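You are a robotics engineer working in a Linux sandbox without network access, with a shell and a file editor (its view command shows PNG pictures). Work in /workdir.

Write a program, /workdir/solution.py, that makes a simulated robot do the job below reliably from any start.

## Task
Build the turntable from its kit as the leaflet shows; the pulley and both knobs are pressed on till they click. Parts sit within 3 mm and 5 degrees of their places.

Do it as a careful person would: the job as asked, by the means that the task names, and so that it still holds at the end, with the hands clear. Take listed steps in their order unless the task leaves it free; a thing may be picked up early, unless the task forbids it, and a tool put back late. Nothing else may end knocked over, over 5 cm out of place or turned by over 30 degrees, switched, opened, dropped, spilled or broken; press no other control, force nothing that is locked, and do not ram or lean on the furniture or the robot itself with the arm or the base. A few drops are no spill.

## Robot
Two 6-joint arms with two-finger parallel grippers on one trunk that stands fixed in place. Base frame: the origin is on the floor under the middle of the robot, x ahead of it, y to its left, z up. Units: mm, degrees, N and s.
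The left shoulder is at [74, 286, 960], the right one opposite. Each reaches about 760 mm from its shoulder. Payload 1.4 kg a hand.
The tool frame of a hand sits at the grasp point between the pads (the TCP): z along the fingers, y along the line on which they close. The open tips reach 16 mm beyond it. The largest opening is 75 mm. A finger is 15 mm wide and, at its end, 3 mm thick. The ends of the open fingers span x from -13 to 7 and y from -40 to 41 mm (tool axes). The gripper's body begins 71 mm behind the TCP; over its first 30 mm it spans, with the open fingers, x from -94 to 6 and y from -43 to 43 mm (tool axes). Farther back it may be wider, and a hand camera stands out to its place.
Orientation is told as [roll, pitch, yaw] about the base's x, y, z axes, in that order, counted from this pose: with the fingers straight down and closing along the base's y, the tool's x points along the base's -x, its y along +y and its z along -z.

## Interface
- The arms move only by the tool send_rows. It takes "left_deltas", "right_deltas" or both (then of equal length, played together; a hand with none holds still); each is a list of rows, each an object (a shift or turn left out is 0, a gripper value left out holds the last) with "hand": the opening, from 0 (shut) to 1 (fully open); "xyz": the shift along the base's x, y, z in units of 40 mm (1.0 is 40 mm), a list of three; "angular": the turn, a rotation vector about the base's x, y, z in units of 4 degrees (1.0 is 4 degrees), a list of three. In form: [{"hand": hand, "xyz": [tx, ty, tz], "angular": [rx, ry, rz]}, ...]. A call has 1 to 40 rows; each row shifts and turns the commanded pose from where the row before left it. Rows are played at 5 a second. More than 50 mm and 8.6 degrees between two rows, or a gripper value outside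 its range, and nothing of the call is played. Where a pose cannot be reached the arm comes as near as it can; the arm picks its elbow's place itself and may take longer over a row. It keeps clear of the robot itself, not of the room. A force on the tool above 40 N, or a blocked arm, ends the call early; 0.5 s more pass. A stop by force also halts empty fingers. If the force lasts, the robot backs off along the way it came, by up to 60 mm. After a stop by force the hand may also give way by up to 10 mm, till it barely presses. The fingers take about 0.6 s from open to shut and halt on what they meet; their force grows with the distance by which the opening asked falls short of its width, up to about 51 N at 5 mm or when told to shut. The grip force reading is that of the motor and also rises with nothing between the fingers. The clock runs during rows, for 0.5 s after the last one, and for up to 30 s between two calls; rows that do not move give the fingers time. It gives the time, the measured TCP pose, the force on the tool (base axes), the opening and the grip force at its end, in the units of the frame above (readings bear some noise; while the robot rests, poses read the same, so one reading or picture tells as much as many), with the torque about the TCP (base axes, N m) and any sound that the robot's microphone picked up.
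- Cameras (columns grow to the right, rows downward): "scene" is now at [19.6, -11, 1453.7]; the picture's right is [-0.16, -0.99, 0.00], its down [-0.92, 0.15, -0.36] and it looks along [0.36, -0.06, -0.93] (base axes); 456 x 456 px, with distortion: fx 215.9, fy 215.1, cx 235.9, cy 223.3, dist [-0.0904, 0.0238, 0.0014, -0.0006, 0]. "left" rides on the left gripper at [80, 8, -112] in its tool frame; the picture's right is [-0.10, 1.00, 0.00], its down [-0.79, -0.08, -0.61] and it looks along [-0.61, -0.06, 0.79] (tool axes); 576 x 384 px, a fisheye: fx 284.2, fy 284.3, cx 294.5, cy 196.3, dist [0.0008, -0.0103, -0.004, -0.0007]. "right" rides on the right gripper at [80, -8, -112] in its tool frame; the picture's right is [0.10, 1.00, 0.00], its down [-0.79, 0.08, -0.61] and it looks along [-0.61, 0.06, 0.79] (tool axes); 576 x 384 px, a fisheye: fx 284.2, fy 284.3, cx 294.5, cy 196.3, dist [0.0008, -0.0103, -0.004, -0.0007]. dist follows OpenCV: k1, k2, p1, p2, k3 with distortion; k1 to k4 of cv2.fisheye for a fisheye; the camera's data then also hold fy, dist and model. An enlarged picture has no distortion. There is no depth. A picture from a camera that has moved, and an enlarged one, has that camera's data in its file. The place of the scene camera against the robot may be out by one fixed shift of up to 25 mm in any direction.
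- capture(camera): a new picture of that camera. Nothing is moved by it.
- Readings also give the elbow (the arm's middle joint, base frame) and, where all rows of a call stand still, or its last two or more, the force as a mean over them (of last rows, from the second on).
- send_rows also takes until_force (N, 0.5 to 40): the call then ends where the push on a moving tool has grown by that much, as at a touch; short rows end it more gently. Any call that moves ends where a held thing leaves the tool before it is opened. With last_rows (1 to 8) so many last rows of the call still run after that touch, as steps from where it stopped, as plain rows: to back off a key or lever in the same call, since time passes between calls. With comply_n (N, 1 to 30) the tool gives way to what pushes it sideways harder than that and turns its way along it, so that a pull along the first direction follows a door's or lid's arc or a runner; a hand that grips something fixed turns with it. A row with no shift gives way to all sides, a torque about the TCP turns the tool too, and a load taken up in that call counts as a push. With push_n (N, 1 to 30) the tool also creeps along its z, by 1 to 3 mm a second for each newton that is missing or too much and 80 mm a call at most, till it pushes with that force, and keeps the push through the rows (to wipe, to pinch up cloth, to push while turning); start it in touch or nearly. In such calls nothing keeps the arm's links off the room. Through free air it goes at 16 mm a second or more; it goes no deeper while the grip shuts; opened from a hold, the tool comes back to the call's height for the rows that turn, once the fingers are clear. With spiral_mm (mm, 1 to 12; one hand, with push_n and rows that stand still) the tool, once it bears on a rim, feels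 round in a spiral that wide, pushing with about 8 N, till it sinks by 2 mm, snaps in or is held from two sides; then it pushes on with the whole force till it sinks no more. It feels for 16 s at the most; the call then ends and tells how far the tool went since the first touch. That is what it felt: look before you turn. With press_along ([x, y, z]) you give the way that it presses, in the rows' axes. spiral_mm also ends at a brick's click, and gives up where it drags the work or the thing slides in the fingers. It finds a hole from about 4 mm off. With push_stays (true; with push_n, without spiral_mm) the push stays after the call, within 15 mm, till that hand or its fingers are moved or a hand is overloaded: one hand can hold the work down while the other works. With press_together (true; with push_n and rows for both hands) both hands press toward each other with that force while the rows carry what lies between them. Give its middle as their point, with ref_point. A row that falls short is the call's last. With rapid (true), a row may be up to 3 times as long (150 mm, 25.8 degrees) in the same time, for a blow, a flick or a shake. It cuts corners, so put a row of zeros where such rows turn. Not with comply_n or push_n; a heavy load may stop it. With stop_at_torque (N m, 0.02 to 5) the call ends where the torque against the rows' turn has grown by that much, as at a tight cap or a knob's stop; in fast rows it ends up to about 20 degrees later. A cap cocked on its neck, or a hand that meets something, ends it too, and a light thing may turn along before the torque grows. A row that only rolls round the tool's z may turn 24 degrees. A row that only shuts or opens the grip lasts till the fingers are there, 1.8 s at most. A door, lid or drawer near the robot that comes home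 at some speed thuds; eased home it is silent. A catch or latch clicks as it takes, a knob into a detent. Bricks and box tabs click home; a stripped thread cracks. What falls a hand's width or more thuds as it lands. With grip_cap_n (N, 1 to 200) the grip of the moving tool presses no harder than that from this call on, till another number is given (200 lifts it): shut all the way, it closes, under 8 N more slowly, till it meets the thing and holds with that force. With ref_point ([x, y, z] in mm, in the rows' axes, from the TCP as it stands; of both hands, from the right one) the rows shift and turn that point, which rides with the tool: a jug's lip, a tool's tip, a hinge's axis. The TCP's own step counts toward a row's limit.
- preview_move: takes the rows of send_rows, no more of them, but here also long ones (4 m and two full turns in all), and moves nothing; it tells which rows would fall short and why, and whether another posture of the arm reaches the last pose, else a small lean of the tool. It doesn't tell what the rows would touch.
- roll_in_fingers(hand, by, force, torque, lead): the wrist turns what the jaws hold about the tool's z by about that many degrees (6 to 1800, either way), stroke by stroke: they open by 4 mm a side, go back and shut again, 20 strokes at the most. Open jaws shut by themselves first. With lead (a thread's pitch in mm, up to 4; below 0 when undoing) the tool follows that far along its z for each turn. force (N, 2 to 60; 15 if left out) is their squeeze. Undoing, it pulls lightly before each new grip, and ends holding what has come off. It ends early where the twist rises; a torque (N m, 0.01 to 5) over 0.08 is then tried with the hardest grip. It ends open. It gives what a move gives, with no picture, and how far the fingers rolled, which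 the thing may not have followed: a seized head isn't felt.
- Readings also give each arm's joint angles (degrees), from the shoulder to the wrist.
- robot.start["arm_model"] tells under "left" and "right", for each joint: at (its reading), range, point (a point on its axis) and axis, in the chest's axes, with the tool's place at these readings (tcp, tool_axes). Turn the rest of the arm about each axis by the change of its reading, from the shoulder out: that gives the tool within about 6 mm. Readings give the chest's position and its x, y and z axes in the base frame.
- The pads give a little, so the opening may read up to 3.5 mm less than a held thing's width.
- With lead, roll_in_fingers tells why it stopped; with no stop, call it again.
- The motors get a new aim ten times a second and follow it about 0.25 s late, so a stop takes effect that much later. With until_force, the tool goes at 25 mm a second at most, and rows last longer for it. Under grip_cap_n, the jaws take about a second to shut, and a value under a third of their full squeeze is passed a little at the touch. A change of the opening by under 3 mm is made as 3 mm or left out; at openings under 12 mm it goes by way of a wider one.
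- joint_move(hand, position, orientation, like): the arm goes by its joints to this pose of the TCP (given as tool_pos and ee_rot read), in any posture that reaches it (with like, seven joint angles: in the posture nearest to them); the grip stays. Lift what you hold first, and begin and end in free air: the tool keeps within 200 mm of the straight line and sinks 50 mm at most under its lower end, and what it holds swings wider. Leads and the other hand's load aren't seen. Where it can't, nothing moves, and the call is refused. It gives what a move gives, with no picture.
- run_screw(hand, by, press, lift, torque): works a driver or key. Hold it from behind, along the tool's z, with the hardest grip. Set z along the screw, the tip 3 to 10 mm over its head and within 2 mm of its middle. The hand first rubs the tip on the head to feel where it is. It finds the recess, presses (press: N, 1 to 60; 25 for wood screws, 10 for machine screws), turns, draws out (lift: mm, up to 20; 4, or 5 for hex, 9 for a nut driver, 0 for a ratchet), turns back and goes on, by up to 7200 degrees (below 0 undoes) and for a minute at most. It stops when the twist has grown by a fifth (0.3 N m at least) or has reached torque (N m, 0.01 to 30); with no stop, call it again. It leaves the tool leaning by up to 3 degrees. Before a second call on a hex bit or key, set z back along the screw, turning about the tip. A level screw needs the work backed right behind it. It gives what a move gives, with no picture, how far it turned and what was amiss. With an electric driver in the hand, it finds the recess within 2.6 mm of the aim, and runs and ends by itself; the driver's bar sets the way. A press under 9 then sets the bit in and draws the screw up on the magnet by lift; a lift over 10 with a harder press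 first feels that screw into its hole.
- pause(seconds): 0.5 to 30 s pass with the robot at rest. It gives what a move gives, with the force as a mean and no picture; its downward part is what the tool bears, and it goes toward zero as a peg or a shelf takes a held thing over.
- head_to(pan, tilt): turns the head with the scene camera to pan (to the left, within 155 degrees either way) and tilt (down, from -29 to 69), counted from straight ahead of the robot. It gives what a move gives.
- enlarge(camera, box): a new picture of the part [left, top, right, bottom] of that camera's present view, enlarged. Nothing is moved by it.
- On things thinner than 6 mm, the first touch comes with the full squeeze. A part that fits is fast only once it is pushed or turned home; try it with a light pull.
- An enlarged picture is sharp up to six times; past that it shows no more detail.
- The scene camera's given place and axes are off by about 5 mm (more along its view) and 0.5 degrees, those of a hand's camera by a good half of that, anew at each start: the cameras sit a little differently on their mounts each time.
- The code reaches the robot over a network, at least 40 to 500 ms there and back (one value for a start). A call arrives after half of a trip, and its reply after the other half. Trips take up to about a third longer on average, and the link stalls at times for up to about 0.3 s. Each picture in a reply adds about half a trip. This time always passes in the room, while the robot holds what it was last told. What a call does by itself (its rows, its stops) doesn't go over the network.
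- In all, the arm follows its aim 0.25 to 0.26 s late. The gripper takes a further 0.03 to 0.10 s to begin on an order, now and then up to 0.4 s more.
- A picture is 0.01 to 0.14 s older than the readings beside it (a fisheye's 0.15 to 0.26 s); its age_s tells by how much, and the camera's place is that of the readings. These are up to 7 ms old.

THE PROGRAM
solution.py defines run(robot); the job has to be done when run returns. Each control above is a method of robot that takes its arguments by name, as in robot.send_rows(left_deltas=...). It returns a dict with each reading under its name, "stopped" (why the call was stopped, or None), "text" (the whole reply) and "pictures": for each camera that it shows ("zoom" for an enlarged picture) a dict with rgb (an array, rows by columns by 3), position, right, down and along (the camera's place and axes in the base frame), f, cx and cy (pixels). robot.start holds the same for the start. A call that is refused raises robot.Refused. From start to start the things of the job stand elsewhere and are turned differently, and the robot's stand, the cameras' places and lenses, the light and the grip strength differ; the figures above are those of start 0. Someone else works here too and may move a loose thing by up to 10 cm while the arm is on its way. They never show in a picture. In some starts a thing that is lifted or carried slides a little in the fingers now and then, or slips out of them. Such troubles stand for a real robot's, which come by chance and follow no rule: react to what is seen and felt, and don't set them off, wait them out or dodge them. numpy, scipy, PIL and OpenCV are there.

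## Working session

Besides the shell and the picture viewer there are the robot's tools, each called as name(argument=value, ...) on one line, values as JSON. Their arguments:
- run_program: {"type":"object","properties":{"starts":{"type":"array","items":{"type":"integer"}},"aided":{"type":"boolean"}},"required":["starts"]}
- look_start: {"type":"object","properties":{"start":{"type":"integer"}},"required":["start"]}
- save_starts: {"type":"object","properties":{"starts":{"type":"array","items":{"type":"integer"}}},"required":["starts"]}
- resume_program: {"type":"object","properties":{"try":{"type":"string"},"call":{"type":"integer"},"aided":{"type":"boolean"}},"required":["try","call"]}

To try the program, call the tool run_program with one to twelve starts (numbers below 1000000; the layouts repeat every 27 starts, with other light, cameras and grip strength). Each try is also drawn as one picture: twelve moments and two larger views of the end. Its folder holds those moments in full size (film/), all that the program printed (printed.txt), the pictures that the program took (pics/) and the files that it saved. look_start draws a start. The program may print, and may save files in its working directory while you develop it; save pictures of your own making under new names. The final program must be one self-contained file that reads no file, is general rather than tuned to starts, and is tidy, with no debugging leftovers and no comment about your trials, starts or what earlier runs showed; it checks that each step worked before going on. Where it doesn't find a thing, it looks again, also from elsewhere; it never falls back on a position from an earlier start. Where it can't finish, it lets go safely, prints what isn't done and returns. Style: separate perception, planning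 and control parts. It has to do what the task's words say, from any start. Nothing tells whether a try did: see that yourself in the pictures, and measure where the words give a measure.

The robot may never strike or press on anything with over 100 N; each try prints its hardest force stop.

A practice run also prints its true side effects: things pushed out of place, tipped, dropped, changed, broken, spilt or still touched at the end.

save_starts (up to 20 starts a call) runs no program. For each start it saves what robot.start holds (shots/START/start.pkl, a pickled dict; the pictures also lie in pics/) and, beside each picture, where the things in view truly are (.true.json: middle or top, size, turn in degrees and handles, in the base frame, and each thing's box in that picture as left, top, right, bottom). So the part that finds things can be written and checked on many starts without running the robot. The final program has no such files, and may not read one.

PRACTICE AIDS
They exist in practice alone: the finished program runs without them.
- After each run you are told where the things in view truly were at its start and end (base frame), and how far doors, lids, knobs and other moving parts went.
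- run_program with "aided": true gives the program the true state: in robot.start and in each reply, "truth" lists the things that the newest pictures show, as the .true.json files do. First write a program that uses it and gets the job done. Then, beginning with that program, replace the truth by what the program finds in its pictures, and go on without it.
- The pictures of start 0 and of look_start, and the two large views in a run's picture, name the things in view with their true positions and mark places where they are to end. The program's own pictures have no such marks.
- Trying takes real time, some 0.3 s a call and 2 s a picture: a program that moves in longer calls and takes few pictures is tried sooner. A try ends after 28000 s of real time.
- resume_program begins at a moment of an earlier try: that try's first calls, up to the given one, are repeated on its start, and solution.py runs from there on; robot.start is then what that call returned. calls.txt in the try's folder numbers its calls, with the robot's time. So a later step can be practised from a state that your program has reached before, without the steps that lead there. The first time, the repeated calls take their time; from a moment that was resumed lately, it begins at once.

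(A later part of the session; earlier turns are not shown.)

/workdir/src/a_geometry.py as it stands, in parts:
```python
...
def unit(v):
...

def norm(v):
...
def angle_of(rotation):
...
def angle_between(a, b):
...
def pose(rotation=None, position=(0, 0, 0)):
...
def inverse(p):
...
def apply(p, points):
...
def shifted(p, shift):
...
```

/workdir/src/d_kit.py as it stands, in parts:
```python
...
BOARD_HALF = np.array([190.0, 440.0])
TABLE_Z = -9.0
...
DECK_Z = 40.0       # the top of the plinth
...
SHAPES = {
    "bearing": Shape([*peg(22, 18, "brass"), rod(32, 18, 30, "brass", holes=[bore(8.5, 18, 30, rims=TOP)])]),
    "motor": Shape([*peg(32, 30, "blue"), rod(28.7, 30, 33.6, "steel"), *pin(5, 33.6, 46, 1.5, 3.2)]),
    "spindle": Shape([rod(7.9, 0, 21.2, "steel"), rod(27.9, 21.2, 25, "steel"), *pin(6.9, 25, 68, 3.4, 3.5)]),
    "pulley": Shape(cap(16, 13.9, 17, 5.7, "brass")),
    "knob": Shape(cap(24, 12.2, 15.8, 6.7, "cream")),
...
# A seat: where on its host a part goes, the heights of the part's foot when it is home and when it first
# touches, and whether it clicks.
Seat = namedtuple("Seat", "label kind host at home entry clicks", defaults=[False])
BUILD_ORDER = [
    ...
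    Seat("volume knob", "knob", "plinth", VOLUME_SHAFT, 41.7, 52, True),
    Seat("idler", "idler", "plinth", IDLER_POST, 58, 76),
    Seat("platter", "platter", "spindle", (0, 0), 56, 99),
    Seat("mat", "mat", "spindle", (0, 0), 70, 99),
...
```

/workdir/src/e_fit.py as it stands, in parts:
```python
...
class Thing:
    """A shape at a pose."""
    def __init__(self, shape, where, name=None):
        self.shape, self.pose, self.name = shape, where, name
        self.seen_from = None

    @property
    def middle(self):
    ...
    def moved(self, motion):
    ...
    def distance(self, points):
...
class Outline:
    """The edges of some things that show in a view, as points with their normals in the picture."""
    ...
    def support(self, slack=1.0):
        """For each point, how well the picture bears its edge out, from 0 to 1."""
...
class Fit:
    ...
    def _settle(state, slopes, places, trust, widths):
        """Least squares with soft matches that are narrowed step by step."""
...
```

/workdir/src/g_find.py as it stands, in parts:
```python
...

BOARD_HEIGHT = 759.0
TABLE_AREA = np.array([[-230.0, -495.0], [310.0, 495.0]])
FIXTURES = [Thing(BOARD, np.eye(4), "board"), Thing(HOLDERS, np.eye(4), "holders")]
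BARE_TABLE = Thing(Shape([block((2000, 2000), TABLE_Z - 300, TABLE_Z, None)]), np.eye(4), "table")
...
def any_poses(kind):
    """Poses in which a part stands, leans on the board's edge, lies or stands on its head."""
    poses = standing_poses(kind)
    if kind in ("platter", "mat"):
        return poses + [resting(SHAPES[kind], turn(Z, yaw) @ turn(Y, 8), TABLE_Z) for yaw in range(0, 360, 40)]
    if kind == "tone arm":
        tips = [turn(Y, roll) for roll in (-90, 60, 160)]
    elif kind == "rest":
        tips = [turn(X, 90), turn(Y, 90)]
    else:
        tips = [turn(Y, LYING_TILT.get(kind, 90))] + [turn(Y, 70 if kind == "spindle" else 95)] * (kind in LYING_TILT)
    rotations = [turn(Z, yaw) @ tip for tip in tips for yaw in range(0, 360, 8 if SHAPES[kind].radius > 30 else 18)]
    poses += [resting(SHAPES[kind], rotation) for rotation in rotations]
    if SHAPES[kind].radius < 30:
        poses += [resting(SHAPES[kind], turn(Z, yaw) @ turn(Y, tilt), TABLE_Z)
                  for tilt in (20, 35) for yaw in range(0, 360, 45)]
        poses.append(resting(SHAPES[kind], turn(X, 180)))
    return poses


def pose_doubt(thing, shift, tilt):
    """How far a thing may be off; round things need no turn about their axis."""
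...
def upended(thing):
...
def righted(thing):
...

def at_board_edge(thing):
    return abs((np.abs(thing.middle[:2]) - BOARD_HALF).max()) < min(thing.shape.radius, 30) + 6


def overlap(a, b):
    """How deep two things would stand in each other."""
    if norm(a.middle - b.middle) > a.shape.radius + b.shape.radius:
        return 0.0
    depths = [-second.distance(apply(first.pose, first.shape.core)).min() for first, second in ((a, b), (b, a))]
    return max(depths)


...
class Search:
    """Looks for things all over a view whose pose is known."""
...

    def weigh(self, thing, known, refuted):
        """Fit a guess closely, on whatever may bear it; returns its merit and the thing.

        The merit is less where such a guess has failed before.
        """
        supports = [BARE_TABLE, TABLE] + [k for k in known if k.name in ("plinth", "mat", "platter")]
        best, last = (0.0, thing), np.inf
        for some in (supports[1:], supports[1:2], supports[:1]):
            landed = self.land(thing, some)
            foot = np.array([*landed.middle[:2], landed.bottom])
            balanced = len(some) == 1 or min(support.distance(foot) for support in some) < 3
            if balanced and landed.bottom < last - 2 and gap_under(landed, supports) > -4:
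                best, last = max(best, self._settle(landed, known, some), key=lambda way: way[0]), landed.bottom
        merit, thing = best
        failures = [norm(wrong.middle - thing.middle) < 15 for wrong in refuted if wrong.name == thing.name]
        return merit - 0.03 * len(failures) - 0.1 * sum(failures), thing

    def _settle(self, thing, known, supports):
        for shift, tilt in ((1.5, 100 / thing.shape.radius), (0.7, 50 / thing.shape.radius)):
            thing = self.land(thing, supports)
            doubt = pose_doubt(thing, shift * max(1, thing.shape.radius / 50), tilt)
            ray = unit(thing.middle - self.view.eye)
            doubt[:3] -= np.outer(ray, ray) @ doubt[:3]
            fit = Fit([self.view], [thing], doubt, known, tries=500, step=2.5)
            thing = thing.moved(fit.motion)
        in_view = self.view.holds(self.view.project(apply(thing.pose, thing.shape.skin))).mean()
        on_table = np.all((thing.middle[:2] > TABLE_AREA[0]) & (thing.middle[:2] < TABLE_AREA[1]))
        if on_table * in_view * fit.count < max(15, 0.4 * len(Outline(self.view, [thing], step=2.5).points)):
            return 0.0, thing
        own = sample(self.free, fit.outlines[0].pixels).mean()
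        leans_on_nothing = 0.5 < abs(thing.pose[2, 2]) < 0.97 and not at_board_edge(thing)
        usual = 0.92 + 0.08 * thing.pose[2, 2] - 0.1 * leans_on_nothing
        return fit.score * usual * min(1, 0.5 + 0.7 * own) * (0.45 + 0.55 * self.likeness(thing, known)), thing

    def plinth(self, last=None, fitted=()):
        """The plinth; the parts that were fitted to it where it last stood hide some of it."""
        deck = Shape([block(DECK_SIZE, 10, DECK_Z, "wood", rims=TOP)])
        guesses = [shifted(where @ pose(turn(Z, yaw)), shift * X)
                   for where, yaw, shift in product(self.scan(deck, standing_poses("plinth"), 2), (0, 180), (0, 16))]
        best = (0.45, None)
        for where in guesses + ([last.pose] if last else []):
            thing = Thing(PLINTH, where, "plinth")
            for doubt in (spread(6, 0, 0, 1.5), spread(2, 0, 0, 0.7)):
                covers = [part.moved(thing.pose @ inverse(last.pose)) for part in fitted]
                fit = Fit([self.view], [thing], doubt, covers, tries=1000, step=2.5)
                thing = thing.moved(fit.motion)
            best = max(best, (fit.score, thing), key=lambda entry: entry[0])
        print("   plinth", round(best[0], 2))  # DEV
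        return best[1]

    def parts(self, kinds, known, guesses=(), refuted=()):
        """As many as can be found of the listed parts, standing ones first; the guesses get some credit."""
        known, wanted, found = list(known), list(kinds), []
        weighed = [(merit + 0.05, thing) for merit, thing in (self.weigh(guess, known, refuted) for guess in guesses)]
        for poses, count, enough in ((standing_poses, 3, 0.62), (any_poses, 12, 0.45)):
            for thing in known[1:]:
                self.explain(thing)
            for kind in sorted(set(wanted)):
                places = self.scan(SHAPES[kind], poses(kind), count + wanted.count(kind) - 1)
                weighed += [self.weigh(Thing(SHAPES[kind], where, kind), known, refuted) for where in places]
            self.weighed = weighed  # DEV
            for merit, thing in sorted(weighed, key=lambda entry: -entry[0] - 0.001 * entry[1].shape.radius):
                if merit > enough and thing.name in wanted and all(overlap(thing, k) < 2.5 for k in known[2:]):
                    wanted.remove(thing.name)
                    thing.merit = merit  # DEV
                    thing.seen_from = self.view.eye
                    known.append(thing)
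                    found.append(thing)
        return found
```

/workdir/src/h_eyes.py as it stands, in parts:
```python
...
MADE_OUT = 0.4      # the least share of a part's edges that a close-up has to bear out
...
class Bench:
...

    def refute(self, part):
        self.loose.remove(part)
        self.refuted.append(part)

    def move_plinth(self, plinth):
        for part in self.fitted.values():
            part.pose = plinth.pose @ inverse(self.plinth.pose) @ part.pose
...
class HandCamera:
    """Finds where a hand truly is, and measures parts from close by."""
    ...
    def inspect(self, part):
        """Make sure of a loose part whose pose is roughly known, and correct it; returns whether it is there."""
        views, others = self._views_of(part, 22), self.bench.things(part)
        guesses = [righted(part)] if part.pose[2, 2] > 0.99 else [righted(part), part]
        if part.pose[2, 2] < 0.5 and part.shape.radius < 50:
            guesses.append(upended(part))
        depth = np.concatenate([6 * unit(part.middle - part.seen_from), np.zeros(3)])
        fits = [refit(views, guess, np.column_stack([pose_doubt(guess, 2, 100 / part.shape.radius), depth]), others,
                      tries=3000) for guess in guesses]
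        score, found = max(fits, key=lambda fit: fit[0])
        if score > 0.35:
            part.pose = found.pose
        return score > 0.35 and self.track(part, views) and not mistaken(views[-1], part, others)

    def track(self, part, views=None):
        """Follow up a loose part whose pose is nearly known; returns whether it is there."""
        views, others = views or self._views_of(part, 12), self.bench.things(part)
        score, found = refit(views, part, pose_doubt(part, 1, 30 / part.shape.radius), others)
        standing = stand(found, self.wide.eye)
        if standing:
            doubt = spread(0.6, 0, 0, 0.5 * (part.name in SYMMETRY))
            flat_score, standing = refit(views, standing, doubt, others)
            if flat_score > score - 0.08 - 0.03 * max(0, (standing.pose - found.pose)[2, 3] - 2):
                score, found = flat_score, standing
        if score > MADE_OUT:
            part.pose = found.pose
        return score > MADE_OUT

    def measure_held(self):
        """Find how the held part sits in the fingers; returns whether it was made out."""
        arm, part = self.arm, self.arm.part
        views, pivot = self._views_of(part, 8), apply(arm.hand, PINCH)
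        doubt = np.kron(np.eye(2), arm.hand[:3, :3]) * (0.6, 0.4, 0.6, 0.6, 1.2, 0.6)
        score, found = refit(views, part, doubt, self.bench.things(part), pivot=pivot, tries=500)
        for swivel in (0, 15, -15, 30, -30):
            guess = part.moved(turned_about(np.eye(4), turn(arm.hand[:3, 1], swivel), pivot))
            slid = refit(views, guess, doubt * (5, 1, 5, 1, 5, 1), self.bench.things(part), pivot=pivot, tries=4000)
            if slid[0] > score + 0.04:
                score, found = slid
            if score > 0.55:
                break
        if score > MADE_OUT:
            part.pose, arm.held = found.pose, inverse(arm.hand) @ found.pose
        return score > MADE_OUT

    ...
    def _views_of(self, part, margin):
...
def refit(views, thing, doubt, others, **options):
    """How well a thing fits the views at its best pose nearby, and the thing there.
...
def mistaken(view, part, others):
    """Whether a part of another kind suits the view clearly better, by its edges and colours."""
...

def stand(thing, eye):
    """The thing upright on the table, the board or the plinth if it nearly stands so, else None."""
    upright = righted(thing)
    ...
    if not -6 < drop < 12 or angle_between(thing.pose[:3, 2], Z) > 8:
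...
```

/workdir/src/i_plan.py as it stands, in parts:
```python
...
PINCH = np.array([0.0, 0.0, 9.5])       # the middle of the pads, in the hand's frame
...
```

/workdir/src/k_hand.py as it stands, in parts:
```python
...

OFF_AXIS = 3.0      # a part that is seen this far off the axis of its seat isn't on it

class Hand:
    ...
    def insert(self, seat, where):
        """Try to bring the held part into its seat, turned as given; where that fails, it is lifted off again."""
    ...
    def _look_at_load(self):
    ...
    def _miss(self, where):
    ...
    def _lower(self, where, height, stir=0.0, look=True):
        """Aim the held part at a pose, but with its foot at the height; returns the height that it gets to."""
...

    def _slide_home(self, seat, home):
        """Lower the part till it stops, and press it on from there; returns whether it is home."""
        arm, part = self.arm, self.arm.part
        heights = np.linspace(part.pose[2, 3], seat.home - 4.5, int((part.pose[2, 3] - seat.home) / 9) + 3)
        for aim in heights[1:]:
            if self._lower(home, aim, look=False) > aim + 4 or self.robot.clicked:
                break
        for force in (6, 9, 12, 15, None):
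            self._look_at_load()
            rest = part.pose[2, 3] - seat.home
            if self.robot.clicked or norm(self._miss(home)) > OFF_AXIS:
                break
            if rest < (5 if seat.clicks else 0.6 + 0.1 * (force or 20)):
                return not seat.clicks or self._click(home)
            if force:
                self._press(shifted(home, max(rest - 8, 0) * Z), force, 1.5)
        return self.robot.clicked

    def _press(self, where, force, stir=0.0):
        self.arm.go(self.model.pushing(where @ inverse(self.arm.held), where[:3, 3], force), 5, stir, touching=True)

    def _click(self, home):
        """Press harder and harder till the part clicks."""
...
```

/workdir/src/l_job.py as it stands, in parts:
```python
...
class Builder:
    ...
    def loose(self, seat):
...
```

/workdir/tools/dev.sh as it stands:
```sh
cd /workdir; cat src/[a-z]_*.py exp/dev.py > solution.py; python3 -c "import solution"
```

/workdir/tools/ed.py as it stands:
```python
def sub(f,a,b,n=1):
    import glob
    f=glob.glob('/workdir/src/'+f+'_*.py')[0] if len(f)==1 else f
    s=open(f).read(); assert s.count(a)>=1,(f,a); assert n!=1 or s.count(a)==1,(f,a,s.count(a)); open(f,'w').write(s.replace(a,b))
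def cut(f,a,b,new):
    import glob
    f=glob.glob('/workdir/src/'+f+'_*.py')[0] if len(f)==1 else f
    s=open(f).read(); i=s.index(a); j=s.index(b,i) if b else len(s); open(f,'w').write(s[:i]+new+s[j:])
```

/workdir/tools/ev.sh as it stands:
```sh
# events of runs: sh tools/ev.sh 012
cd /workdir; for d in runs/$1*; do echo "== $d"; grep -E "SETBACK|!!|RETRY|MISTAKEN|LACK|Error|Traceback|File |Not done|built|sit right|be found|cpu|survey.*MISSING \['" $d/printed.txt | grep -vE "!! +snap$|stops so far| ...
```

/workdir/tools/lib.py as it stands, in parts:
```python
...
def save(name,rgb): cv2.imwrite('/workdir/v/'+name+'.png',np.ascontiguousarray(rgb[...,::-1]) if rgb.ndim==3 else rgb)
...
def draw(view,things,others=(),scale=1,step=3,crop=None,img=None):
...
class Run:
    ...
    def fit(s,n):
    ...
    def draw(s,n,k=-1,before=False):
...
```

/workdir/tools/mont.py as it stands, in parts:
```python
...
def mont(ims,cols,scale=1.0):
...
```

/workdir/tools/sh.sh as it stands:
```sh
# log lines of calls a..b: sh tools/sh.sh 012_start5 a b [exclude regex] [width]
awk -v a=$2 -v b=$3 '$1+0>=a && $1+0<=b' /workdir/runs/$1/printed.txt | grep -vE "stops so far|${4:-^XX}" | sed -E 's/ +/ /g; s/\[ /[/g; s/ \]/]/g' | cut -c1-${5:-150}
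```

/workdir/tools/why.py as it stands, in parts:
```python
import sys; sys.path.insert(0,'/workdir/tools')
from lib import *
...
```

```bash
cd /workdir; cp -r src bak/src_013; cat src/a_geometry.py | head -40; grep -n "def project" -A22 src/b_camera.py; grep -n "stand(" tools/*.py exp/dev.py | cut -c1-120
```

```text
import re
from collections import namedtuple
from functools import cache, cached_property
from itertools import chain, product

import cv2
import numpy as np
from scipy.spatial import ConvexHull
from scipy.spatial.transform import Rotation

# ============================================================================
# Geometry. A pose is a 4 x 4 matrix; lengths are in mm.
# ============================================================================

X, Y, Z = np.eye(3)


def unit(v):
    v = np.asarray(v, float)
    return v / np.maximum(np.linalg.norm(v, axis=-1, keepdims=True), 1e-12)


def norm(v):
    return float(np.linalg.norm(v))


def turn(axis, degrees):
    """Rotation matrix about an axis."""
    return cv2.Rodrigues(unit(axis) * np.radians(degrees))[0]


def turn_by(vector):
    """Rotation matrix of a rotation vector (radians)."""
    return cv2.Rodrigues(np.asarray(vector, float))[0]


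def turn_vector(rotation):
    return Rotation.from_matrix(rotation).as_rotvec()


47:    def project(self, points):
48-        return self.pixels_of((np.asarray(points, float) - self.eye) @ self.pose[:3, :3])
49-
50-    def rays(self, pixels):
51-        """Directions of the lines of sight through pixels."""
52-        flat = (np.asarray(pixels, float) - self.centre) / self.focal
53-        if self.lens == "fisheye":
54-            r = np.maximum(np.linalg.norm(flat, axis=-1, keepdims=True), 1e-9)
55-            t, k = r, self.dist
56-            for _ in range(5):
57-                s = np.minimum(t, 1.4) ** 2
58-                t = r / (1 + s * (k[0] + s * (k[1] + s * (k[2] + s * k[3]))))
59-            local = np.concatenate([flat / r * np.sin(t), np.cos(t)], -1)
60-        else:
61-            if self.lens == "radial":
62-                flat = cv2.undistortPoints(flat.reshape(-1, 1, 2), np.eye(3), self.dist).reshape(flat.shape)
63-            local = unit(np.concatenate([flat, np.ones_like(flat[..., :1])], -1))
64-        return local @ self.pose[:3, :3].T
65-
66-    def on_plane(self, pixels, height):
67-        rays = self.rays(pixels)
68-        return self.eye + rays * (height - self.eye[2]) / np.minimum(rays[..., 2:], -1e-3)
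69-
tools/kinds.py:7:            f,V,T,O=r.fit(f['n']); p=T[0].moved(f['motion']); m=mistaken(V[-1],stand(p,V[0].eye) or p,O
tools/plans.py:7:    b.loose=[stand(t,eye) or t for t in b.loose]
tools/why.py:7:    b.loose=[stand(t,eye) or t for t in b.loose]
```

```bash
cd /workdir; cat > /tmp/e.py <<'EOF'
exec(open('tools/ed.py').read())
sub('a','def turn(axis, degrees):','''def best_of(entries):
    """The entry whose first item is the greatest."""
    return max(entries, key=lambda entry: entry[0])


def turn(axis, degrees):''')
cut('g','def at_board_edge(thing):','def overlap(a, b):','''def leans_on_nothing(thing):
    """Whether a thing is tilted though it isn't at the board's edge."""
    off_edge = abs((np.abs(thing.middle[:2]) - BOARD_HALF).max()) > min(thing.shape.radius, 30) + 6
    return off_edge and 0.5 < abs(thing.pose[2, 2]) < 0.97


''')
sub('g','''        leans_on_nothing = 0.5 < abs(thing.pose[2, 2]) < 0.97 and not at_board_edge(thing)
        usual = 0.92 + 0.08 * thing.pose[2, 2] - 0.1 * leans_on_nothing
''','''        usual = 0.92 + 0.08 * thing.pose[2, 2] - 0.15 * leans_on_nothing(thing)
''')
sub('g','best, last = max(best, self._settle(landed, known, some), key=lambda way: way[0]), landed.bottom','best, last = best_of([best, self._settle(landed, known, some)]), landed.bottom')
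sub('g','def weigh(self, thing, known, refuted):','def weigh(self, thing, known, refuted=()):')
sub('g','''        failures = [norm(wrong.middle - thing.middle) < 15 for wrong in refuted if wrong.name == thing.name]
        return merit - 0.03 * len(failures) - 0.1 * sum(failures), thing
''','''        failures = sum(wrong.name == thing.name and norm(wrong.middle - thing.middle) < 15 for wrong in refuted)
        return merit - 0.12 * failures, thing

    def weigh_all_ways(self, thing, known, refuted=()):
        """The best of the ways in which a part may rest where this one is seen."""
        shape, ways = thing.shape, [thing, upended(thing)]
        if shape.radius < SMALL:
            ways += [Thing(shape, shifted(where, thing.middle - apply(where, shape.middle)), thing.name)
                     for where in any_poses(thing.name)]
        return best_of(self.weigh(way, known, refuted) for way in ways)
''')
sub('g','BOARD_HEIGHT = 759.0\n','BOARD_HEIGHT = 759.0\nSMALL = 30.0        # the radius up to which a part may come to rest any way up\n')
sub('g','8 if SHAPES[kind].radius > 30 else 18','18 if SHAPES[kind].radius < SMALL else 8')
sub('g','    if SHAPES[kind].radius < 30:\n','    if SHAPES[kind].radius < SMALL:\n')
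sub('g','best = max(best, (fit.score, thing), key=lambda entry: entry[0])','best = best_of([best, (fit.score, thing)])')
sub('g','''                weighed += [self.weigh(Thing(SHAPES[kind], where, kind), known, refuted) for where in places]
''','''                ways = [self.weigh(Thing(SHAPES[kind], where, kind), known, refuted) for where in places]
                if ways and poses is any_poses:
                    ways.append(self.weigh_all_ways(best_of(ways)[1], known, refuted))
                weighed += ways
''')
sub('e','        self.seen_from = None\n','        self.seen_from, self.confirmed = None, False\n')
sub('h','''    def refute(self, part):
        self.loose.remove(part)
        self.refuted.append(part)
''','''    def refute(self, part):
        """Give up a guess, unless a close look has borne it out before."""
        if not part.confirmed:
            self.loose.remove(part)
            self.refuted.append(part)
''')
cut('h','        if part.pose[2, 2] < 0.5 and part.shape.radius < 50:','    def measure_held(self):','''        depth = np.concatenate([6 * unit(part.middle - part.seen_from), np.zeros(3)])
        fits = [refit(views, guess, np.column_stack([pose_doubt(guess, 2, 100 / part.shape.radius), depth]), others,
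                      tries=3000) for guess in guesses]
        score, found = best_of(fits)
        if len(views) == 1 and (score < 0.6 or found.pose[2, 2] < 0.99):
            guess = Search(views[0]).weigh_all_ways(found if score > 0.3 else part, others)[1]
            fits.append(refit(views, guess, pose_doubt(guess, 1.5, 50 / part.shape.radius), others))
        score, found = best_of((score - 0.1 * leans_on_nothing(found), found) for score, found in fits)
        if score < 0.35:
            return False
        part.pose = found.pose
        part.confirmed = self.track(part, views) and not mistaken(views[-1], part, others)
        return part.confirmed

    def track(self, part, views=None):
        """Follow up a loose part whose pose is nearly known; returns whether it is there."""
        views, others = views or self._views_of(part, 12), self.bench.things(part)
        score, found = refit(views, part, pose_doubt(part, 1, 30 / part.shape.radius), others)
        at_rest = settled(found, self.wide.eye)
        if at_rest:
            doubt = pose_doubt(at_rest, 0.6, 0.5)
            doubt[2:5 if at_rest.pose[2, 2] > 0.999 else 3] = 0
            rest_score, at_rest = refit(views, at_rest, doubt, others)
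            if rest_score > score - 0.08 - 0.03 * max(0, at_rest.bottom - found.bottom - 2):
                score, found = rest_score, at_rest
        if score > MADE_OUT:
            part.pose = found.pose
        return score > MADE_OUT

''')
sub('h','''        if score > MADE_OUT:
            part.pose, arm.held = found.pose, inverse(arm.hand) @ found.pose
        return score > MADE_OUT
''','''        pads = apply(arm.hand, PINCH + np.outer((-0.5, 0.5), arm.gap * Y))
        if score < MADE_OUT or found.distance(pads).max() > 8:
            return False
        part.pose, arm.held = found.pose, inverse(arm.hand) @ found.pose
        return True
''')
cut('h','def stand(thing, eye):',None,'''def settled(thing, eye):
    """The thing at rest on the table, the board or the plinth if it nearly is so, else None."""
    if angle_between(thing.pose[:3, 2], Z) < 8:
        thing = righted(thing)
    points = apply(thing.pose, thing.shape.skin)
    foot = points[points[:, 2] < thing.bottom + 0.5].mean(0)
    levels = (0, DECK_Z) if (np.abs(foot[:2]) < BOARD_HALF).all() else (TABLE_Z, DECK_Z)
    rise = min((level - thing.bottom for level in levels), key=abs)
    ray = unit(thing.middle - eye)
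    return thing.moved(pose(None, rise * (ray / ray[2] if ray[2] < -0.3 else Z))) if -6 < rise < 12 else None
''')
sub('k','OFF_AXIS = 3.0 ','OFF_AXIS = 4.0 ')
cut('k','    def _slide_home(self, seat, home):','    def _press(self, where','''    def _slide_home(self, seat, home):
        """Lower the part till it stops, and press it on from there; returns whether it is home."""
        arm, part = self.arm, self.arm.part
        shy = shifted(home, 2 * unit((home - self.bench.fitted[seat.passes].pose)[:3, 3] * (1, 1, 0))) if seat.passes else home
        heights = np.linspace(part.pose[2, 3], seat.home - 4.5, int((part.pose[2, 3] - seat.home) / 9) + 3)
        for aim in heights[1:]:
            if self._lower(shy, aim, look=False) > aim + 4 or self.robot.clicked:
                break
        for force in (4, 8, 12, 15, None):
            self._look_at_load()
            rest = part.pose[2, 3] - seat.home
            if self.robot.clicked or norm(self._miss(home)) > 1.5 * OFF_AXIS or angle_of(part.pose @ inverse(home)) > 4.5:
                break
            if rest < (5 if seat.clicks else 0.8 + 0.09 * (force or 20)):
                return not seat.clicks or self._click(home)
            if force:
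                self._press(shifted(shy, max(rest - 5, 0) * Z), force, 1.5)
        return self.robot.clicked

''')
sub('d','''# touches, and whether it clicks.
Seat = namedtuple("Seat", "label kind host at home entry clicks", defaults=[False])''','''# touches, whether it clicks, and a neighbour that it only just gets past.
Seat = namedtuple("Seat", "label kind host at home entry clicks passes", defaults=[False, None])''')
sub('d','(0, 0), 56, 99),','(0, 0), 56, 99, passes="idler"),')
sub('d','IDLER_POST, 58, 76),','IDLER_POST, 58, 76),')
EOF
python3 /tmp/e.py; sed -i 's/stand(/settled(/' tools/kinds.py tools/plans.py tools/why.py; sh tools/dev.sh
cat > tools/insp.py <<'EOF'
import sys; sys.path.insert(0,'/workdir/tools')
from lib import *
class B:
    def things(s,but=None): return s.O
ims=[]
for d in sys.argv[1:]:
    d,*only=d.split(':'); r=Run(d); last=None
    for f in r.fits:
        if f['stack'][-1:]==['inspect'] and f['views'][-1][0]!=last and (not only or str(f['n']) in only):
            last=f['views'][-1][0]; G=[g for g in r.fits if g['views'][-1][0]==last and g['stack'][-1:]==['inspect']]
            f,V,T,O=r.fit(G[min(1,len(G)-1)]['n']); p=T[0]
            if not only and (len(V)>1 or (max(g['score'] for g in G)>0.6 and len(G)==1)): continue
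            c=HandCamera.__new__(HandCamera); c.bench=B(); c.bench.O=O; c.wide=V[0]; c._views_of=lambda *a: V
            p.seen_from=p.middle-100*f['doubt'][:3,-1]; t=time.time(); ok=c.inspect(p)
            sc=Outline(V[-1],[p],O).support(1.5).mean()
            txt='%s #%d %s %d %.2f>%.2f'%(d[-7:],f['n'],p.name[:4],ok,max(g['score'] for g in G),sc); print(txt,'t%.0f bot %.1f %.0fs'%(angle_between(p.pose[:3,2],Z),p.bottom,time.time()-t),end=' | ')
            im=cv2.resize(draw(V[-1],[p],O,step=6)[90:-90,90:-90],(240,240),interpolation=cv2.INTER_AREA); cv2.putText(im,txt[5:],(2,12),0,.42,(255,255,0),1); ims.append(im)
save('a',mont(ims,7))
EOF
python3 tools/insp.py 013_start10 013_start13 013_start5 013_start12
```

```text
start10 #42 moto 1 0.60>0.55 t0 bot 0.0 1s | start10 #111 pull 1 0.81>0.79 t0 bot -0.0 1s | start10 #129 pull 1 0.41>0.76 t87 bot -0.0 4s | start10 #187 pull 1 0.52>0.69 t87 bot 0.1 4s | start10 #191 pull 1 0.33>0.46 t90 bot 0.0 4s | start10 #203 pull 0 0.31>0.11 t13 bot -9.3 3s | start10 #216 pull 0 0.20>0.35 t34 bot 0.8 3s | start10 #235 pull 1 0.50>0.64 t85 bot -0.2 3s | start13 #49 moto 1 0.66>0.62 t90 bot -9.0 4s | start13 #110 spin 1 0.61>0.54 t103 bot -0.2 0s | start13 #124 spin 0 0.16>0.06 t64 bot -9.4 0s | start13 #152 spin 1 0.68>0.61 t103 bot -0.1 0s | _start5 #117 pull 1 0.85>0.83 t0 bot -9.0 1s | start12 #175 knob 1 0.80>0.78 t27 bot -9.0 6s | start12 #294 idle 1 0.87>0.84 t31 bot -8.9 4s | 
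```

View /workdir/v/a.png

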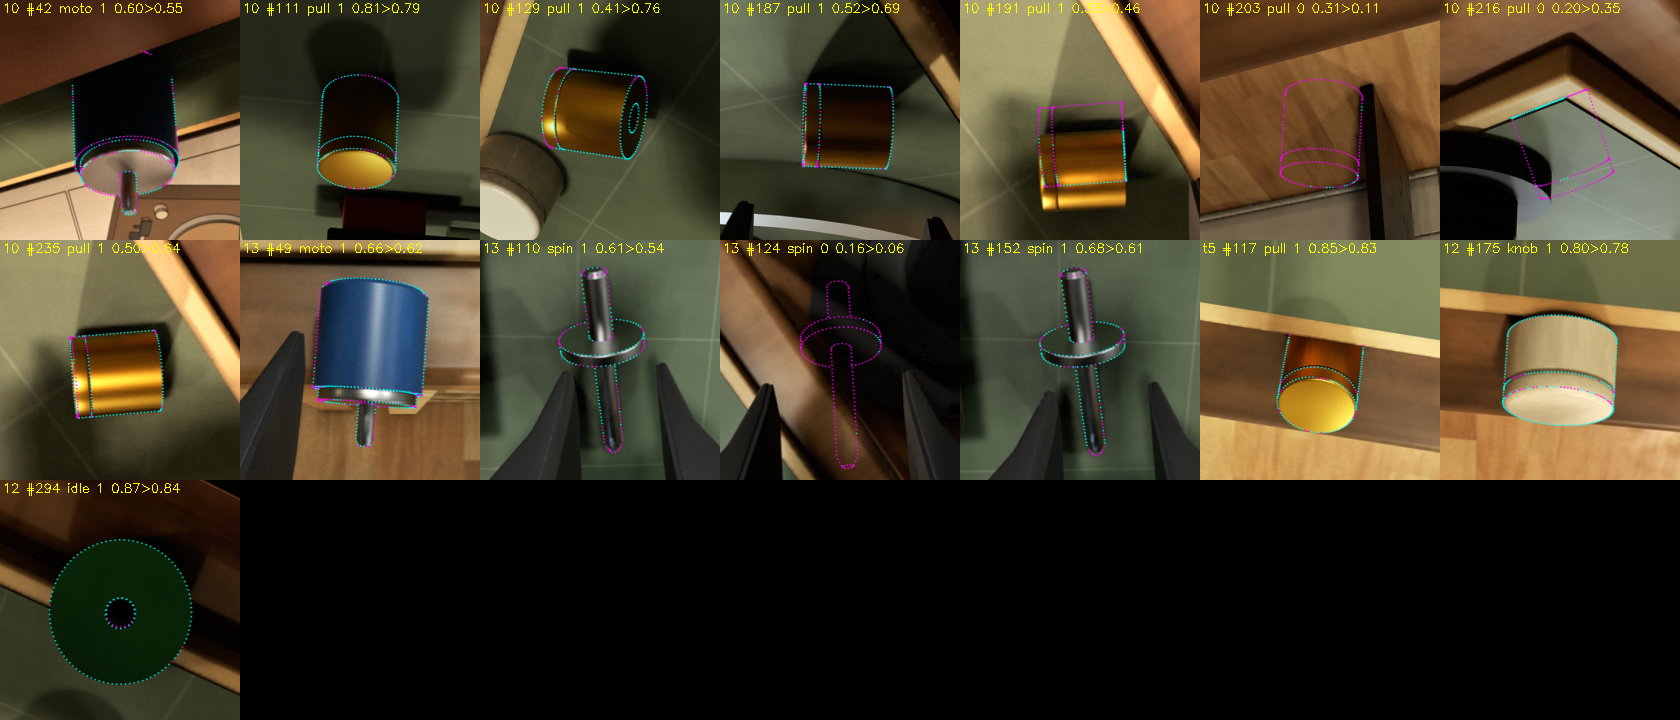

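```bash
cd /workdir; cat > /tmp/e.py <<'EOF'
exec(open('tools/ed.py').read())
sub('h','fits.append(refit(views, guess, pose_doubt(guess, 1.5, 50 / part.shape.radius), others))','''fits += [refit(views, guess, pose_doubt(guess, shift, 40 / part.shape.radius), others, tries=3000)
                     for shift in (1, 3)]''')
EOF
python3 /tmp/e.py; sh tools/dev.sh; python3 tools/insp.py 013_start10:190
```

```text
start10 #191 pull 1 0.33>0.64 t91 bot 0.0 4s | 
```

run_program(starts=[10,13,7,2])

```text
start 10: the program ran to its end; ended at 1145 s after 787 calls; force stops 0; side effects: none; picture: runs/014_start10/film.png
truly, at the start (base frame, mm): turntable plinth middle [465.0, 50.0, 797.0], turned -90.0 degrees; brass bearing middle [335.0, -268.0, 774.0], turned -119.0 degrees; steel spindle middle [429.0, -256.0, 793.0], turned 93.0 degrees; spoked platter middle [395.0, 350.0, 766.0], turned -90.0 degrees; cork mat middle [609.0, 381.0, 766.0], turned 41.0 degrees; record weight middle [349.0, -370.0, 772.0], turned -26.0 degrees; blue motor middle [633.0, 54.0, 782.0], turned -157.0 degrees; idler wheel middle [428.0, -149.0, 764.0], turned 56.0 degrees; arm pillar middle [760.0, -244.0, 764.0], turned -92.0 degrees; arm rest middle [500.0, -220.0, 793.0], turned -90.0 degrees; tone arm middle [586.0, -253.0, 771.0], turned 0.0 degrees; counterweight ring middle [340.0, -132.0, 766.0], turned 168.0 degrees; brass pulley middle [532.0, -353.0, 767.0], turned 157.0 degrees; cream knob middle [309.0, -212.0, 767.0], turned -40.0 degrees; cream knob middle [658.0, -106.0, 767.0], turned 85.0 degrees; turntable kit board middle [485.0, 50.0, 766.0], turned -90.0 degrees
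truly, at the end (base frame, mm): turntable plinth middle [465.0, 50.0, 797.0], turned -90.0 degrees; steel spindle middle [453.0, 84.0, 823.0], turned 131.0 degrees; spoked platter middle [453.0, 84.0, 822.0], turned 180.0 degrees; cork mat middle [454.0, 84.0, 836.0], turned -9.0 degrees; record weight middle [452.0, 84.0, 857.0], turned 26.0 degrees; blue motor middle [550.0, 160.0, 804.0], turned -137.0 degrees; idler wheel middle [525.0, 157.0, 822.0], turned 87.0 degrees; arm pillar middle [527.0, -58.0, 818.0], turned 15.0 degrees; arm rest middle [445.0, -58.0, 815.0], turned -90.0 degrees; tone arm middle [464.0, -63.0, 845.0], turned -90.0 degrees; counterweight ring middle [557.0, -58.0, 846.0], turned 132.0 degrees; brass pulley middle [550.0, 160.0, 823.0], turned -164.0 degrees; cream knob middle [373.0, 178.0, 809.0], turned -70.0 degrees; cream knob middle [373.0, -22.0, 809.0], turned 104.0 degrees

start 13: the program ran to its end; ended at 1206 s after 739 calls; force stops 0; side effects: none; picture: runs/014_start13/film.png
truly, at the start (base frame, mm): turntable plinth middle [463.0, -11.0, 797.0], turned -87.0 degrees; brass bearing middle [251.0, 103.0, 774.0], turned -117.0 degrees; steel spindle middle [377.0, -209.0, 770.0], turned -78.0 degrees; spoked platter middle [345.0, 300.0, 766.0], turned -90.0 degrees; cork mat middle [628.0, 308.0, 766.0], turned 75.0 degrees; record weight middle [269.0, -421.0, 772.0], turned -177.0 degrees; blue motor middle [347.0, -477.0, 766.0], turned -4.0 degrees; idler wheel middle [612.0, -344.0, 764.0], turned 91.0 degrees; arm pillar middle [253.0, -156.0, 796.0], turned -14.0 degrees; arm rest middle [450.0, -270.0, 793.0], turned -90.0 degrees; tone arm middle [536.0, -303.0, 771.0],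 turned 0.0 degrees; counterweight ring middle [293.0, -79.0, 766.0], turned -99.0 degrees; brass pulley middle [246.0, -296.0, 767.0], turned 117.0 degrees; cream knob middle [381.0, -364.0, 767.0], turned 156.0 degrees; cream knob middle [596.0, -263.0, 767.0], turned -68.0 degrees; turntable kit board middle [435.0, 0.0, 766.0], turned -90.0 degrees
truly, at the end (base frame, mm): turntable plinth middle [463.0, -11.0, 797.0], turned -87.0 degrees; steel spindle middle [449.0, 23.0, 823.0], turned 127.0 degrees; spoked platter middle [449.0, 23.0, 822.0], turned -177.0 degrees; cork mat middle [450.0, 22.0, 836.0], turned 38.0 degrees; record weight middle [450.0, 23.0, 857.0], turned 146.0 degrees; blue motor middle [542.0, 103.0, 804.0], turned 34.0 degrees; idler wheel middle [517.0, 99.0, 822.0], turned 154.0 degrees; arm pillar middle [530.0, -115.0, 818.0], turned -80.0 degrees; arm rest middle [448.0, -120.0, 815.0], turned -87.0 degrees; tone arm middle [468.0, -125.0, 845.0], turned -86.0 degrees; counterweight ring middle [562.0, -114.0, 846.0], turned -144.0 degrees; brass pulley middle [542.0, 103.0, 823.0], turned -154.0 degrees; cream knob middle [364.0, 112.0, 809.0], turned 119.0 degrees; cream knob middle [375.0, -88.0, 809.0], turned -144.0 degrees

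start 7: the program ran to its end; ended at 1489 s after 1321 calls; force stops 0; side effects: none; picture: runs/014_start7/film.png
truly, at the start (base frame, mm): turntable plinth middle [534.0, -16.0, 797.0], turned 178.0 degrees; brass bearing middle [444.0, -567.0, 764.0], turned -4.0 degrees; steel spindle middle [341.0, -460.0, 793.0], turned 23.0 degrees; spoked platter middle [441.0, 207.0, 766.0], turned -90.0 degrees; cork mat middle [680.0, 278.0, 766.0], turned 64.0 degrees; record weight middle [433.0, -210.0, 772.0], turned 157.0 degrees; blue motor middle [345.0, -281.0, 782.0], turned -71.0 degrees; idler wheel middle [503.0, -283.0, 764.0], turned 75.0 degrees; arm pillar middle [342.0, -45.0, 796.0], turned -30.0 degrees; arm rest middle [542.0, -364.0, 793.0], turned -90.0 degrees; tone arm middle [628.0, -398.0, 771.0], turned 0.0 degrees; counterweight ring middle [350.0, -352.0, 766.0], turned 21.0 degrees; brass pulley middle [374.0, -394.0, 767.0], turned -127.0 degrees; cream knob middle [690.0, -399.0, 767.0], turned -87.0 degrees; cream knob middle [401.0, -295.0, 767.0], turned -133.0 degrees; turntable kit board middle [529.0, -94.0, 766.0], turned -90.0 degrees
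truly, at the end (base frame, mm): turntable plinth middle [535.0, -17.0, 797.0], turned 178.0 degrees; steel spindle middle [571.0, -6.0, 823.0], turned 77.0 degrees; spoked platter middle [571.0, -6.0, 822.0], turned -92.0 degrees; cork mat middle [571.0, -6.0, 836.0], turned 33.0 degrees; record weight middle [571.0, -5.0, 857.0], turned 126.0 degrees; blue motor middle [642.0, -105.0, 804.0], turned -73.0 degrees; idler wheel middle [640.0, -80.0, 822.0], turned -95.0 degrees; arm pillar middle [425.0, -75.0, 818.0], turned -92.0 degrees; arm rest middle [428.0, 7.0, 815.0], turned -2.0 degrees; tone arm middle [422.0, -11.0, 845.0], turned 178.0 degrees; counterweight ring middle [424.0, -105.0, 846.0], turned -160.0 degrees; brass pulley middle [642.0, -105.0, 823.0], turned -159.0 degrees; cream knob middle [466.0, 78.0, 809.0], turned -80.0 degrees; cream knob middle [666.0, 71.0, 809.0], turned -75.0 degrees

start 2: the program ran to its end; ended at 1286 s after 874 calls; force stops 0; side effects: none; picture: runs/014_start2/film.png
truly, at the start (base frame, mm): turntable plinth middle [465.0, 50.0, 797.0], turned -90.0 degrees; brass bearing middle [402.0, -203.0, 774.0], turned 15.0 degrees; steel spindle middle [463.0, -299.0, 793.0], turned -109.0 degrees; spoked platter middle [395.0, 350.0, 766.0], turned -90.0 degrees; cork mat middle [659.0, 337.0, 766.0], turned -89.0 degrees; record weight middle [298.0, -227.0, 772.0], turned 69.0 degrees; blue motor middle [462.0, -237.0, 782.0], turned -81.0 degrees; idler wheel middle [364.0, -369.0, 764.0], turned -49.0 degrees; arm pillar middle [635.0, 22.0, 796.0], turned 153.0 degrees; arm rest middle [500.0, -220.0, 793.0], turned -90.0 degrees; tone arm middle [586.0, -253.0, 771.0], turned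 0.0 degrees; counterweight ring middle [306.0, -88.0, 766.0], turned -76.0 degrees; brass pulley middle [299.0, -157.0, 767.0], turned -52.0 degrees; cream knob middle [573.0, -411.0, 762.0], turned -166.0 degrees; cream knob middle [377.0, -129.0, 767.0], turned -161.0 degrees; turntable kit board middle [485.0, 50.0, 766.0], turned -90.0 degrees
truly, at the end (base frame, mm): turntable plinth middle [465.0, 50.0, 797.0], turned -90.0 degrees; steel spindle middle [453.0, 85.0, 823.0], turned -78.0 degrees; spoked platter middle [453.0, 84.0, 822.0], turned -90.0 degrees; cork mat middle [454.0, 84.0, 836.0], turned -119.0 degrees; record weight middle [453.0, 85.0, 857.0], turned 150.0 degrees; idler wheel middle [525.0, 157.0, 822.0], turned -38.0 degrees; arm pillar middle [527.0, -58.0, 818.0], turned -178.0 degrees; arm rest middle [445.0, -58.0, 815.0], turned -90.0 degrees; tone arm middle [464.0, -64.0, 845.0], turned -90.0 degrees; counterweight ring middle [559.0, -58.0, 846.0], turned -95.0 degrees; brass pulley middle [551.0, 159.0, 823.0], turned -52.0 degrees; cream knob middle [373.0, -22.0, 809.0], turned -61.0 degrees; cream knob middle [374.0, 178.0, 809.0], turned -100.0 degrees
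```

```bash
cd /workdir; cp -r src bak/src_014; ls runs/014_start10; sh tools/ev.sh 014 110 34
```

```text
calls.txt
film
film.png
log.pkl
pics
printed.txt
solution.py
== runs/014_start10
2x 207 334 RETRY pulley
549x833 travel LACK 13.5
608x906 RETRY pillar
687x1010 !! stopped in row 6 (right hand): the held thing left the tool; the commanded thud
688x1012 SETBACK the weight slipped out of the fingers
The turntable is built.
787x1144 cpu 127
== runs/014_start13
126x244 RETRY motor
209x389 !! stopped in row 6 (left hand): the held thing left the tool; the commanded p
210x391 SETBACK the spindle slipped out of the fingers
The turntable is built.
739x1206 cpu 169
== runs/014_start2
38x88 SETBACK the bearing isn't where it was seen
202x326 RETRY spindle
2x 437 690 RETRY volume knob
547x835 !! stopped in row 7 (left hand): the held thing left the tool; the commanded p
548x837 SETBACK the platter slipped out of the fingers
580x890 !! stopped in row 8 (left hand): the held thing left the tool; the commanded p
581x891 SETBACK the platter slipped out of the fingers
The turntable is built.
874x1286 cpu 219
== runs/014_start7
14x9 survey MISSING ['pillar']
72x128 RETRY bearing
154x201 SETBACK the spindle isn't where it was seen
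spindle: doesn't sit right
6x 326 401 RETRY tone knob
479x529 SETBACK the tone knob doesn't go home
529x612 SETBACK the plinth is no longer where it was
idler: doesn't sit right
6x 741 860 RETRY idler
897x980 SETBACK the idler doesn't go home
1180 1323 SETBACK the tone arm can't be made out in the fingers
The turntable is built.
1321 1489 cpu 256
```

```bash
cd /workdir; sh tools/sh.sh 014_start7 150 215 " loc |held|survey" 130; echo; sh tools/sh.sh 014_start7 305 352 "zzz" 130
```

```text
 151 195 check motor True #234 0.66/384 [-1.3 -0.3 1.1] 0.4
 151 195 leg spindle right [22. 0. 47.6] ax[-30. 0.] lean 22 cost 3.1 b 0 0.3s
 154 201 inspect False #236 0.14,0.16,0.14,0.14,0.11,0.10,0.18,0.19/273 spindle [-167. 45.9 0.8] t13.6
 154 201 SETBACK the spindle isn't where it was seen
 168 212 leg spindle right [22. 0. 47.6] ax[-30. 0.] lean 31 cost 3.2 b 0 0.2s
 171 229 track True #246 0.79,0.77/266 [-183.3 -367.4 0.] t0.0 free [-183.2 -367.7 -0.1] t0.3
 171 229 inspect True #245 0.79,0.79,0.77/266 spindle [-183.3 -367.4 0.] t0.0
 171 229 leg spindle right [22. 0. 47.6] ax[-30. 0.] lean 30 cost 2.6 b 0 0.2s
 174 231 track True #249 0.68,0.67/272 [-183. -367.6 0.] t0.0 free [-182.7 -367.9 -0.2] t0.3
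 177 233 track True #252 0.70,0.68/274 [-182.9 -367.7 0.] t0.0 free [-182.7 -367.9 -0.2] t0.4
 178 235 grip 6.1 51.9 [21.1 -0. 47.4] ax[-29.7 0.]
 181 237 next [40.3 89. 30.8] t0.0 lean 29 True 0.0s
 185 244 seat #260 0.80/271 [39.7 88.9 30.8] [-0.6 -0.1]
 194 249 lined [-0.3 -0.5 -1.6] [0.2 -0.1 -0.] 3
 197 251 lower to 15.7 at [-0. 0.4 17.3] [0.1 0. -0.] F [1.9 0.7 -0.3] 
 200 253 lower to 11.8 at [1.4 1.9 13.1] [0.4 -0.7 -0.2] F [-2.4 -1.8 -0.7] 
 201 255 lower to 7.3 at [1.1 0.8 8.6] [0.3 -0.4 -0.2] F [-1.8 -1.3 0.4] 
 202 257 lower to 1.4 at [1. 0.8 3.5] [0.2 -0.3 -0.2] F [1. 0.1 0.8] 
 203 258 lower to -4.5 at [1.6 1.2 -1.5] [0.3 -0.6 -0.2] F [1.2 1.1 5.6] 
 210 263 check spindle False #280 0.78/239 [2.5 1.6 1.2] 1.2
 210 263 leg spindle right [22. 0. 47.6] ax[-30. 0.] lean 31 cost 2.7 b 0 0.3s
 213 266 track True #283 0.89,0.50/239 [41.1 89.5 30.2] t1.0 free [41.1 89.5 30.2] t1.0
 213 266 inspect True #282 0.87,0.89,0.50/239 spindle [41.1 89.5 30.2] t1.0
 213 266 leg spindle right [22. 0. 47.6] ax[-30. 0.] lean 31 cost 2.7 b 0 0.2s

 305 380 loc #372 0.44/550 [121.6 175.9 70.5] d [0.5 0.4 -0.8] 0.1 F [1.7 -0.6 -0.6] gap 22.8
 306 380 held #373 0.51,0.52,0.35,0.51,0.32,0.29/281 [3.7 -0.1 25.1] ax[-50.9 -0.8] at [135.9 166.7 51.8] t0.2
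 306 380 lined [-0.3 0.6 -2.7] [-0. 0.2 -0.] 2
 308 383 loc #379 0.45/511 [123.5 175.6 68.9] d [1. 0.2 0.8] 0.2 F [0.7 -0.3 0.9] gap 22.8
 309 383 held #380 0.53,0.55/254 [3.7 -0. 25.] ax[-50.8 -0.9] at [137.9 166.4 50.4] t0.5
 309 383 lower to 4.6 at [1.7 0.3 8.7] [-0.3 -0.4 -0.1] F [0.7 -0.3 0.9] 
 311 384 loc #382 0.48/480 [123.8 175.1 68.9] d [0.1 1.6 0.3] 0.1 F [0.6 -0.7 1.7] gap 22.8
 312 384 held #383 0.52,0.55,0.45,0.55,0.42,0.42/255 [3.5 -0.1 25.3] ax[-50.9 -0.7] at [138.8 165.4 50.5] t1.2
 312 384 lower to 3.2 at [4.4 -0.3 8.8] [-0.5 -1.1 -0.3] F [0.6 -0.7 1.7] 
 314 387 loc #389 0.48/481 [123.1 175.2 68.8] d [0.4 1. -0.4] 0.1 F [0.4 0.4 2.7] gap 22.8
 315 387 held #390 0.50,0.52,0.42,0.53,0.33,0.23/274 [3.5 -0.1 25.4] ax[-50.9 -0.8] at [138.4 165.6 50.6] t1.8
 315 387 lower to 3.3 at [6.5 -0.8 8.9] [-0.4 -1.8 -0.1] F [0.4 0.4 2.7] 
 317 390 loc #396 0.48/479 [119. 174. 68.8] d [-0. -0.9 -0.3] 0.0 F [2.3 -0.2 2.] gap 22.8
 318 390 held #397 0.53,0.56/257 [3.6 -0.1 25.3] ax[-51. -0.9] at [134.2 164.5 50.5] t1.4
 318 390 lower to 3.4 at [4.5 -2.4 8.8] [-0.2 -1.4 0.] F [2.3 -0.2 2.] 
 320 394 loc #399 0.47/484 [121.3 174.6 68.7] d [-0.1 -0.9 -0.3] 0.1 F [1.3 -0.5 2.5] gap 22.8
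 321 394 held #400 0.51,0.53,0.46,0.51,0.33,0.23/240 [3.7 -0.1 24.9] ax[-50.9 -0.8] at [136. 165.1 50.6] t1.5
 321 394 lower to 3.3 at [4.3 -3.4 8.9] [-0.7 -1.3 -0.3] F [1.3 -0.5 2.5] 
 323 398 loc #406 0.48/468 [122.9 176.4 68.5] d [0.3 -0.9 -0.4] 0.1 F [1.3 -0.8 2.4] gap 22.8
 324 398 held #407 0.51,0.55,0.41,0.53,0.34,0.24/287 [3.6 -0.1 25.1] ax[-50.8 -0.8] at [137.8 166.8 50.4] t1.8
 324 398 lower to 3.4 at [5.9 -2.7 8.7] [-0.8 -1.6 -0.1] F [1.3 -0.8 2.4] 
 326 401 RETRY tone knob
 326 401 next [135.4 166.5 41.7] t0.0 lean 51 True 0.0s
 328 403 loc #413 0.41/618 [119.9 177.5 81.] d [-0.6 1.5 -0.9] 0.3 F [0.5 0.9 -0.3] gap 22.8
 329 403 held #414 0.54,0.55/255 [3.7 -0.1 25.] ax[-50.9 -0.8] at [134.3 168.2 62.4] t0.3
 330 403 seat #416 0.66/182 [136.2 165.9 41.7] [0.8 -0.6]
 332 405 loc #417 0.41/601 [123. 175.7 76.] d [0.6 0.5 0.8] 0.1 F [-1.9 0.6 -0.7] gap 22.8
 333 405 held #418 0.51,0.54,0.34,0.53,0.23,0.27/246 [3.8 -0. 24.8] ax[-50.8 -0.9] at [137.2 166.6 57.5] t0.4
 335 406 loc #424 0.41/608 [122.3 175.1 74.2] d [-0.2 -0.3 0.2] 0.0 F [-2.4 1.1 0.5] gap 22.8
 336 406 held #425 0.51,0.53,0.40,0.53,0.27,0.24/268 [3.5 -0.1 25.3] ax[-50.8 -0.8] at [136.9 165.6 55.5] t0.2
 336 406 lined [0.7 -0.2 1.] [-0.1 0.1 -0.] 2
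 338 409 loc #431 0.45/518 [124.7 174.4 68.8] d [1. -0.5 -0.1] 0.1 F [-0.2 0.1 3.] gap 22.8
 339 409 held #432 0.52,0.53,0.40,0.53,0.29,0.29/285 [3.6 -0.1 25.2] ax[-50.8 -0.8] at [139.4 165. 50.2] t0.4
 339 409 lower to 4.8 at [3.1 -0.9 8.5] [-0.3 -0.3 0.1] F [-0.2 0.1 3.] 
 341 411 loc #438 0.49/477 [125.5 174. 68.5] d [0.1 0.2 -0.2] 0.1 F [0.5 -0.7 3.3] gap 22.8
 342 411 held #439 0.50,0.54,0.40,0.54,0.33,0.24/240 [3.5 -0.1 25.5] ax[-50.9 -0.8] at [140.7 164.3 50.3] t1.5
 342 411 lower to 3.0 at [7.6 -2.5 8.6] [-0.6 -1.4 -0.] F [0.5 -0.7 3.3] 
 344 413 loc #445 0.46/482 [119.6 175.9 68.6] d [-0. -0.1 -0.7] 0.1 F [2.9 -0.9 1.7] gap 22.8
 345 413 held #446 0.53,0.56,0.41,0.51,0.27,0.23/293 [3.7 -0.1 25.] ax[-50.9 -0.8] at [134.4 166.5 50.4] t1.4
 345 413 lower to 3.1 at [5.8 -1.9 8.7] [-0.6 -1.3 -0.1] F [2.9 -0.9 1.7] 
 347 417 loc #452 0.46/488 [119.7 175.8 68.8] d [-0.1 0.1 0.3] 0.1 F [0.7 0.5 2.8] gap 22.8
 348 417 held #453 0.52,0.55,0.35,0.50,0.32,0.18/244 [3.5 -0.1 25.4] ax[-50.9 -0.8] at [134.7 166.1 50.4] t1.1
 348 417 lower to 3.2 at [4.3 -1.6 8.7] [-0.5 -0.9 -0.3] F [0.7 0.5 2.8] 
 350 421 loc #459 0.48/488 [122.4 175.1 68.8] d [-0.2 -0.1 -0.2] 0.1 F [1.8 -0.9 1.3] gap 22.8
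 351 421 held #460 0.51,0.55,0.37,0.55,0.20,0.23/294 [3.7 -1. 25.1] ax[-50.8 0.1] at [136.7 165. 50.5] t1.4
 351 421 lower to 3.2 at [4.8 -2.5 8.8] [-1. -0.9 -0.2] F [1.8 -0.9 1.3] 
```

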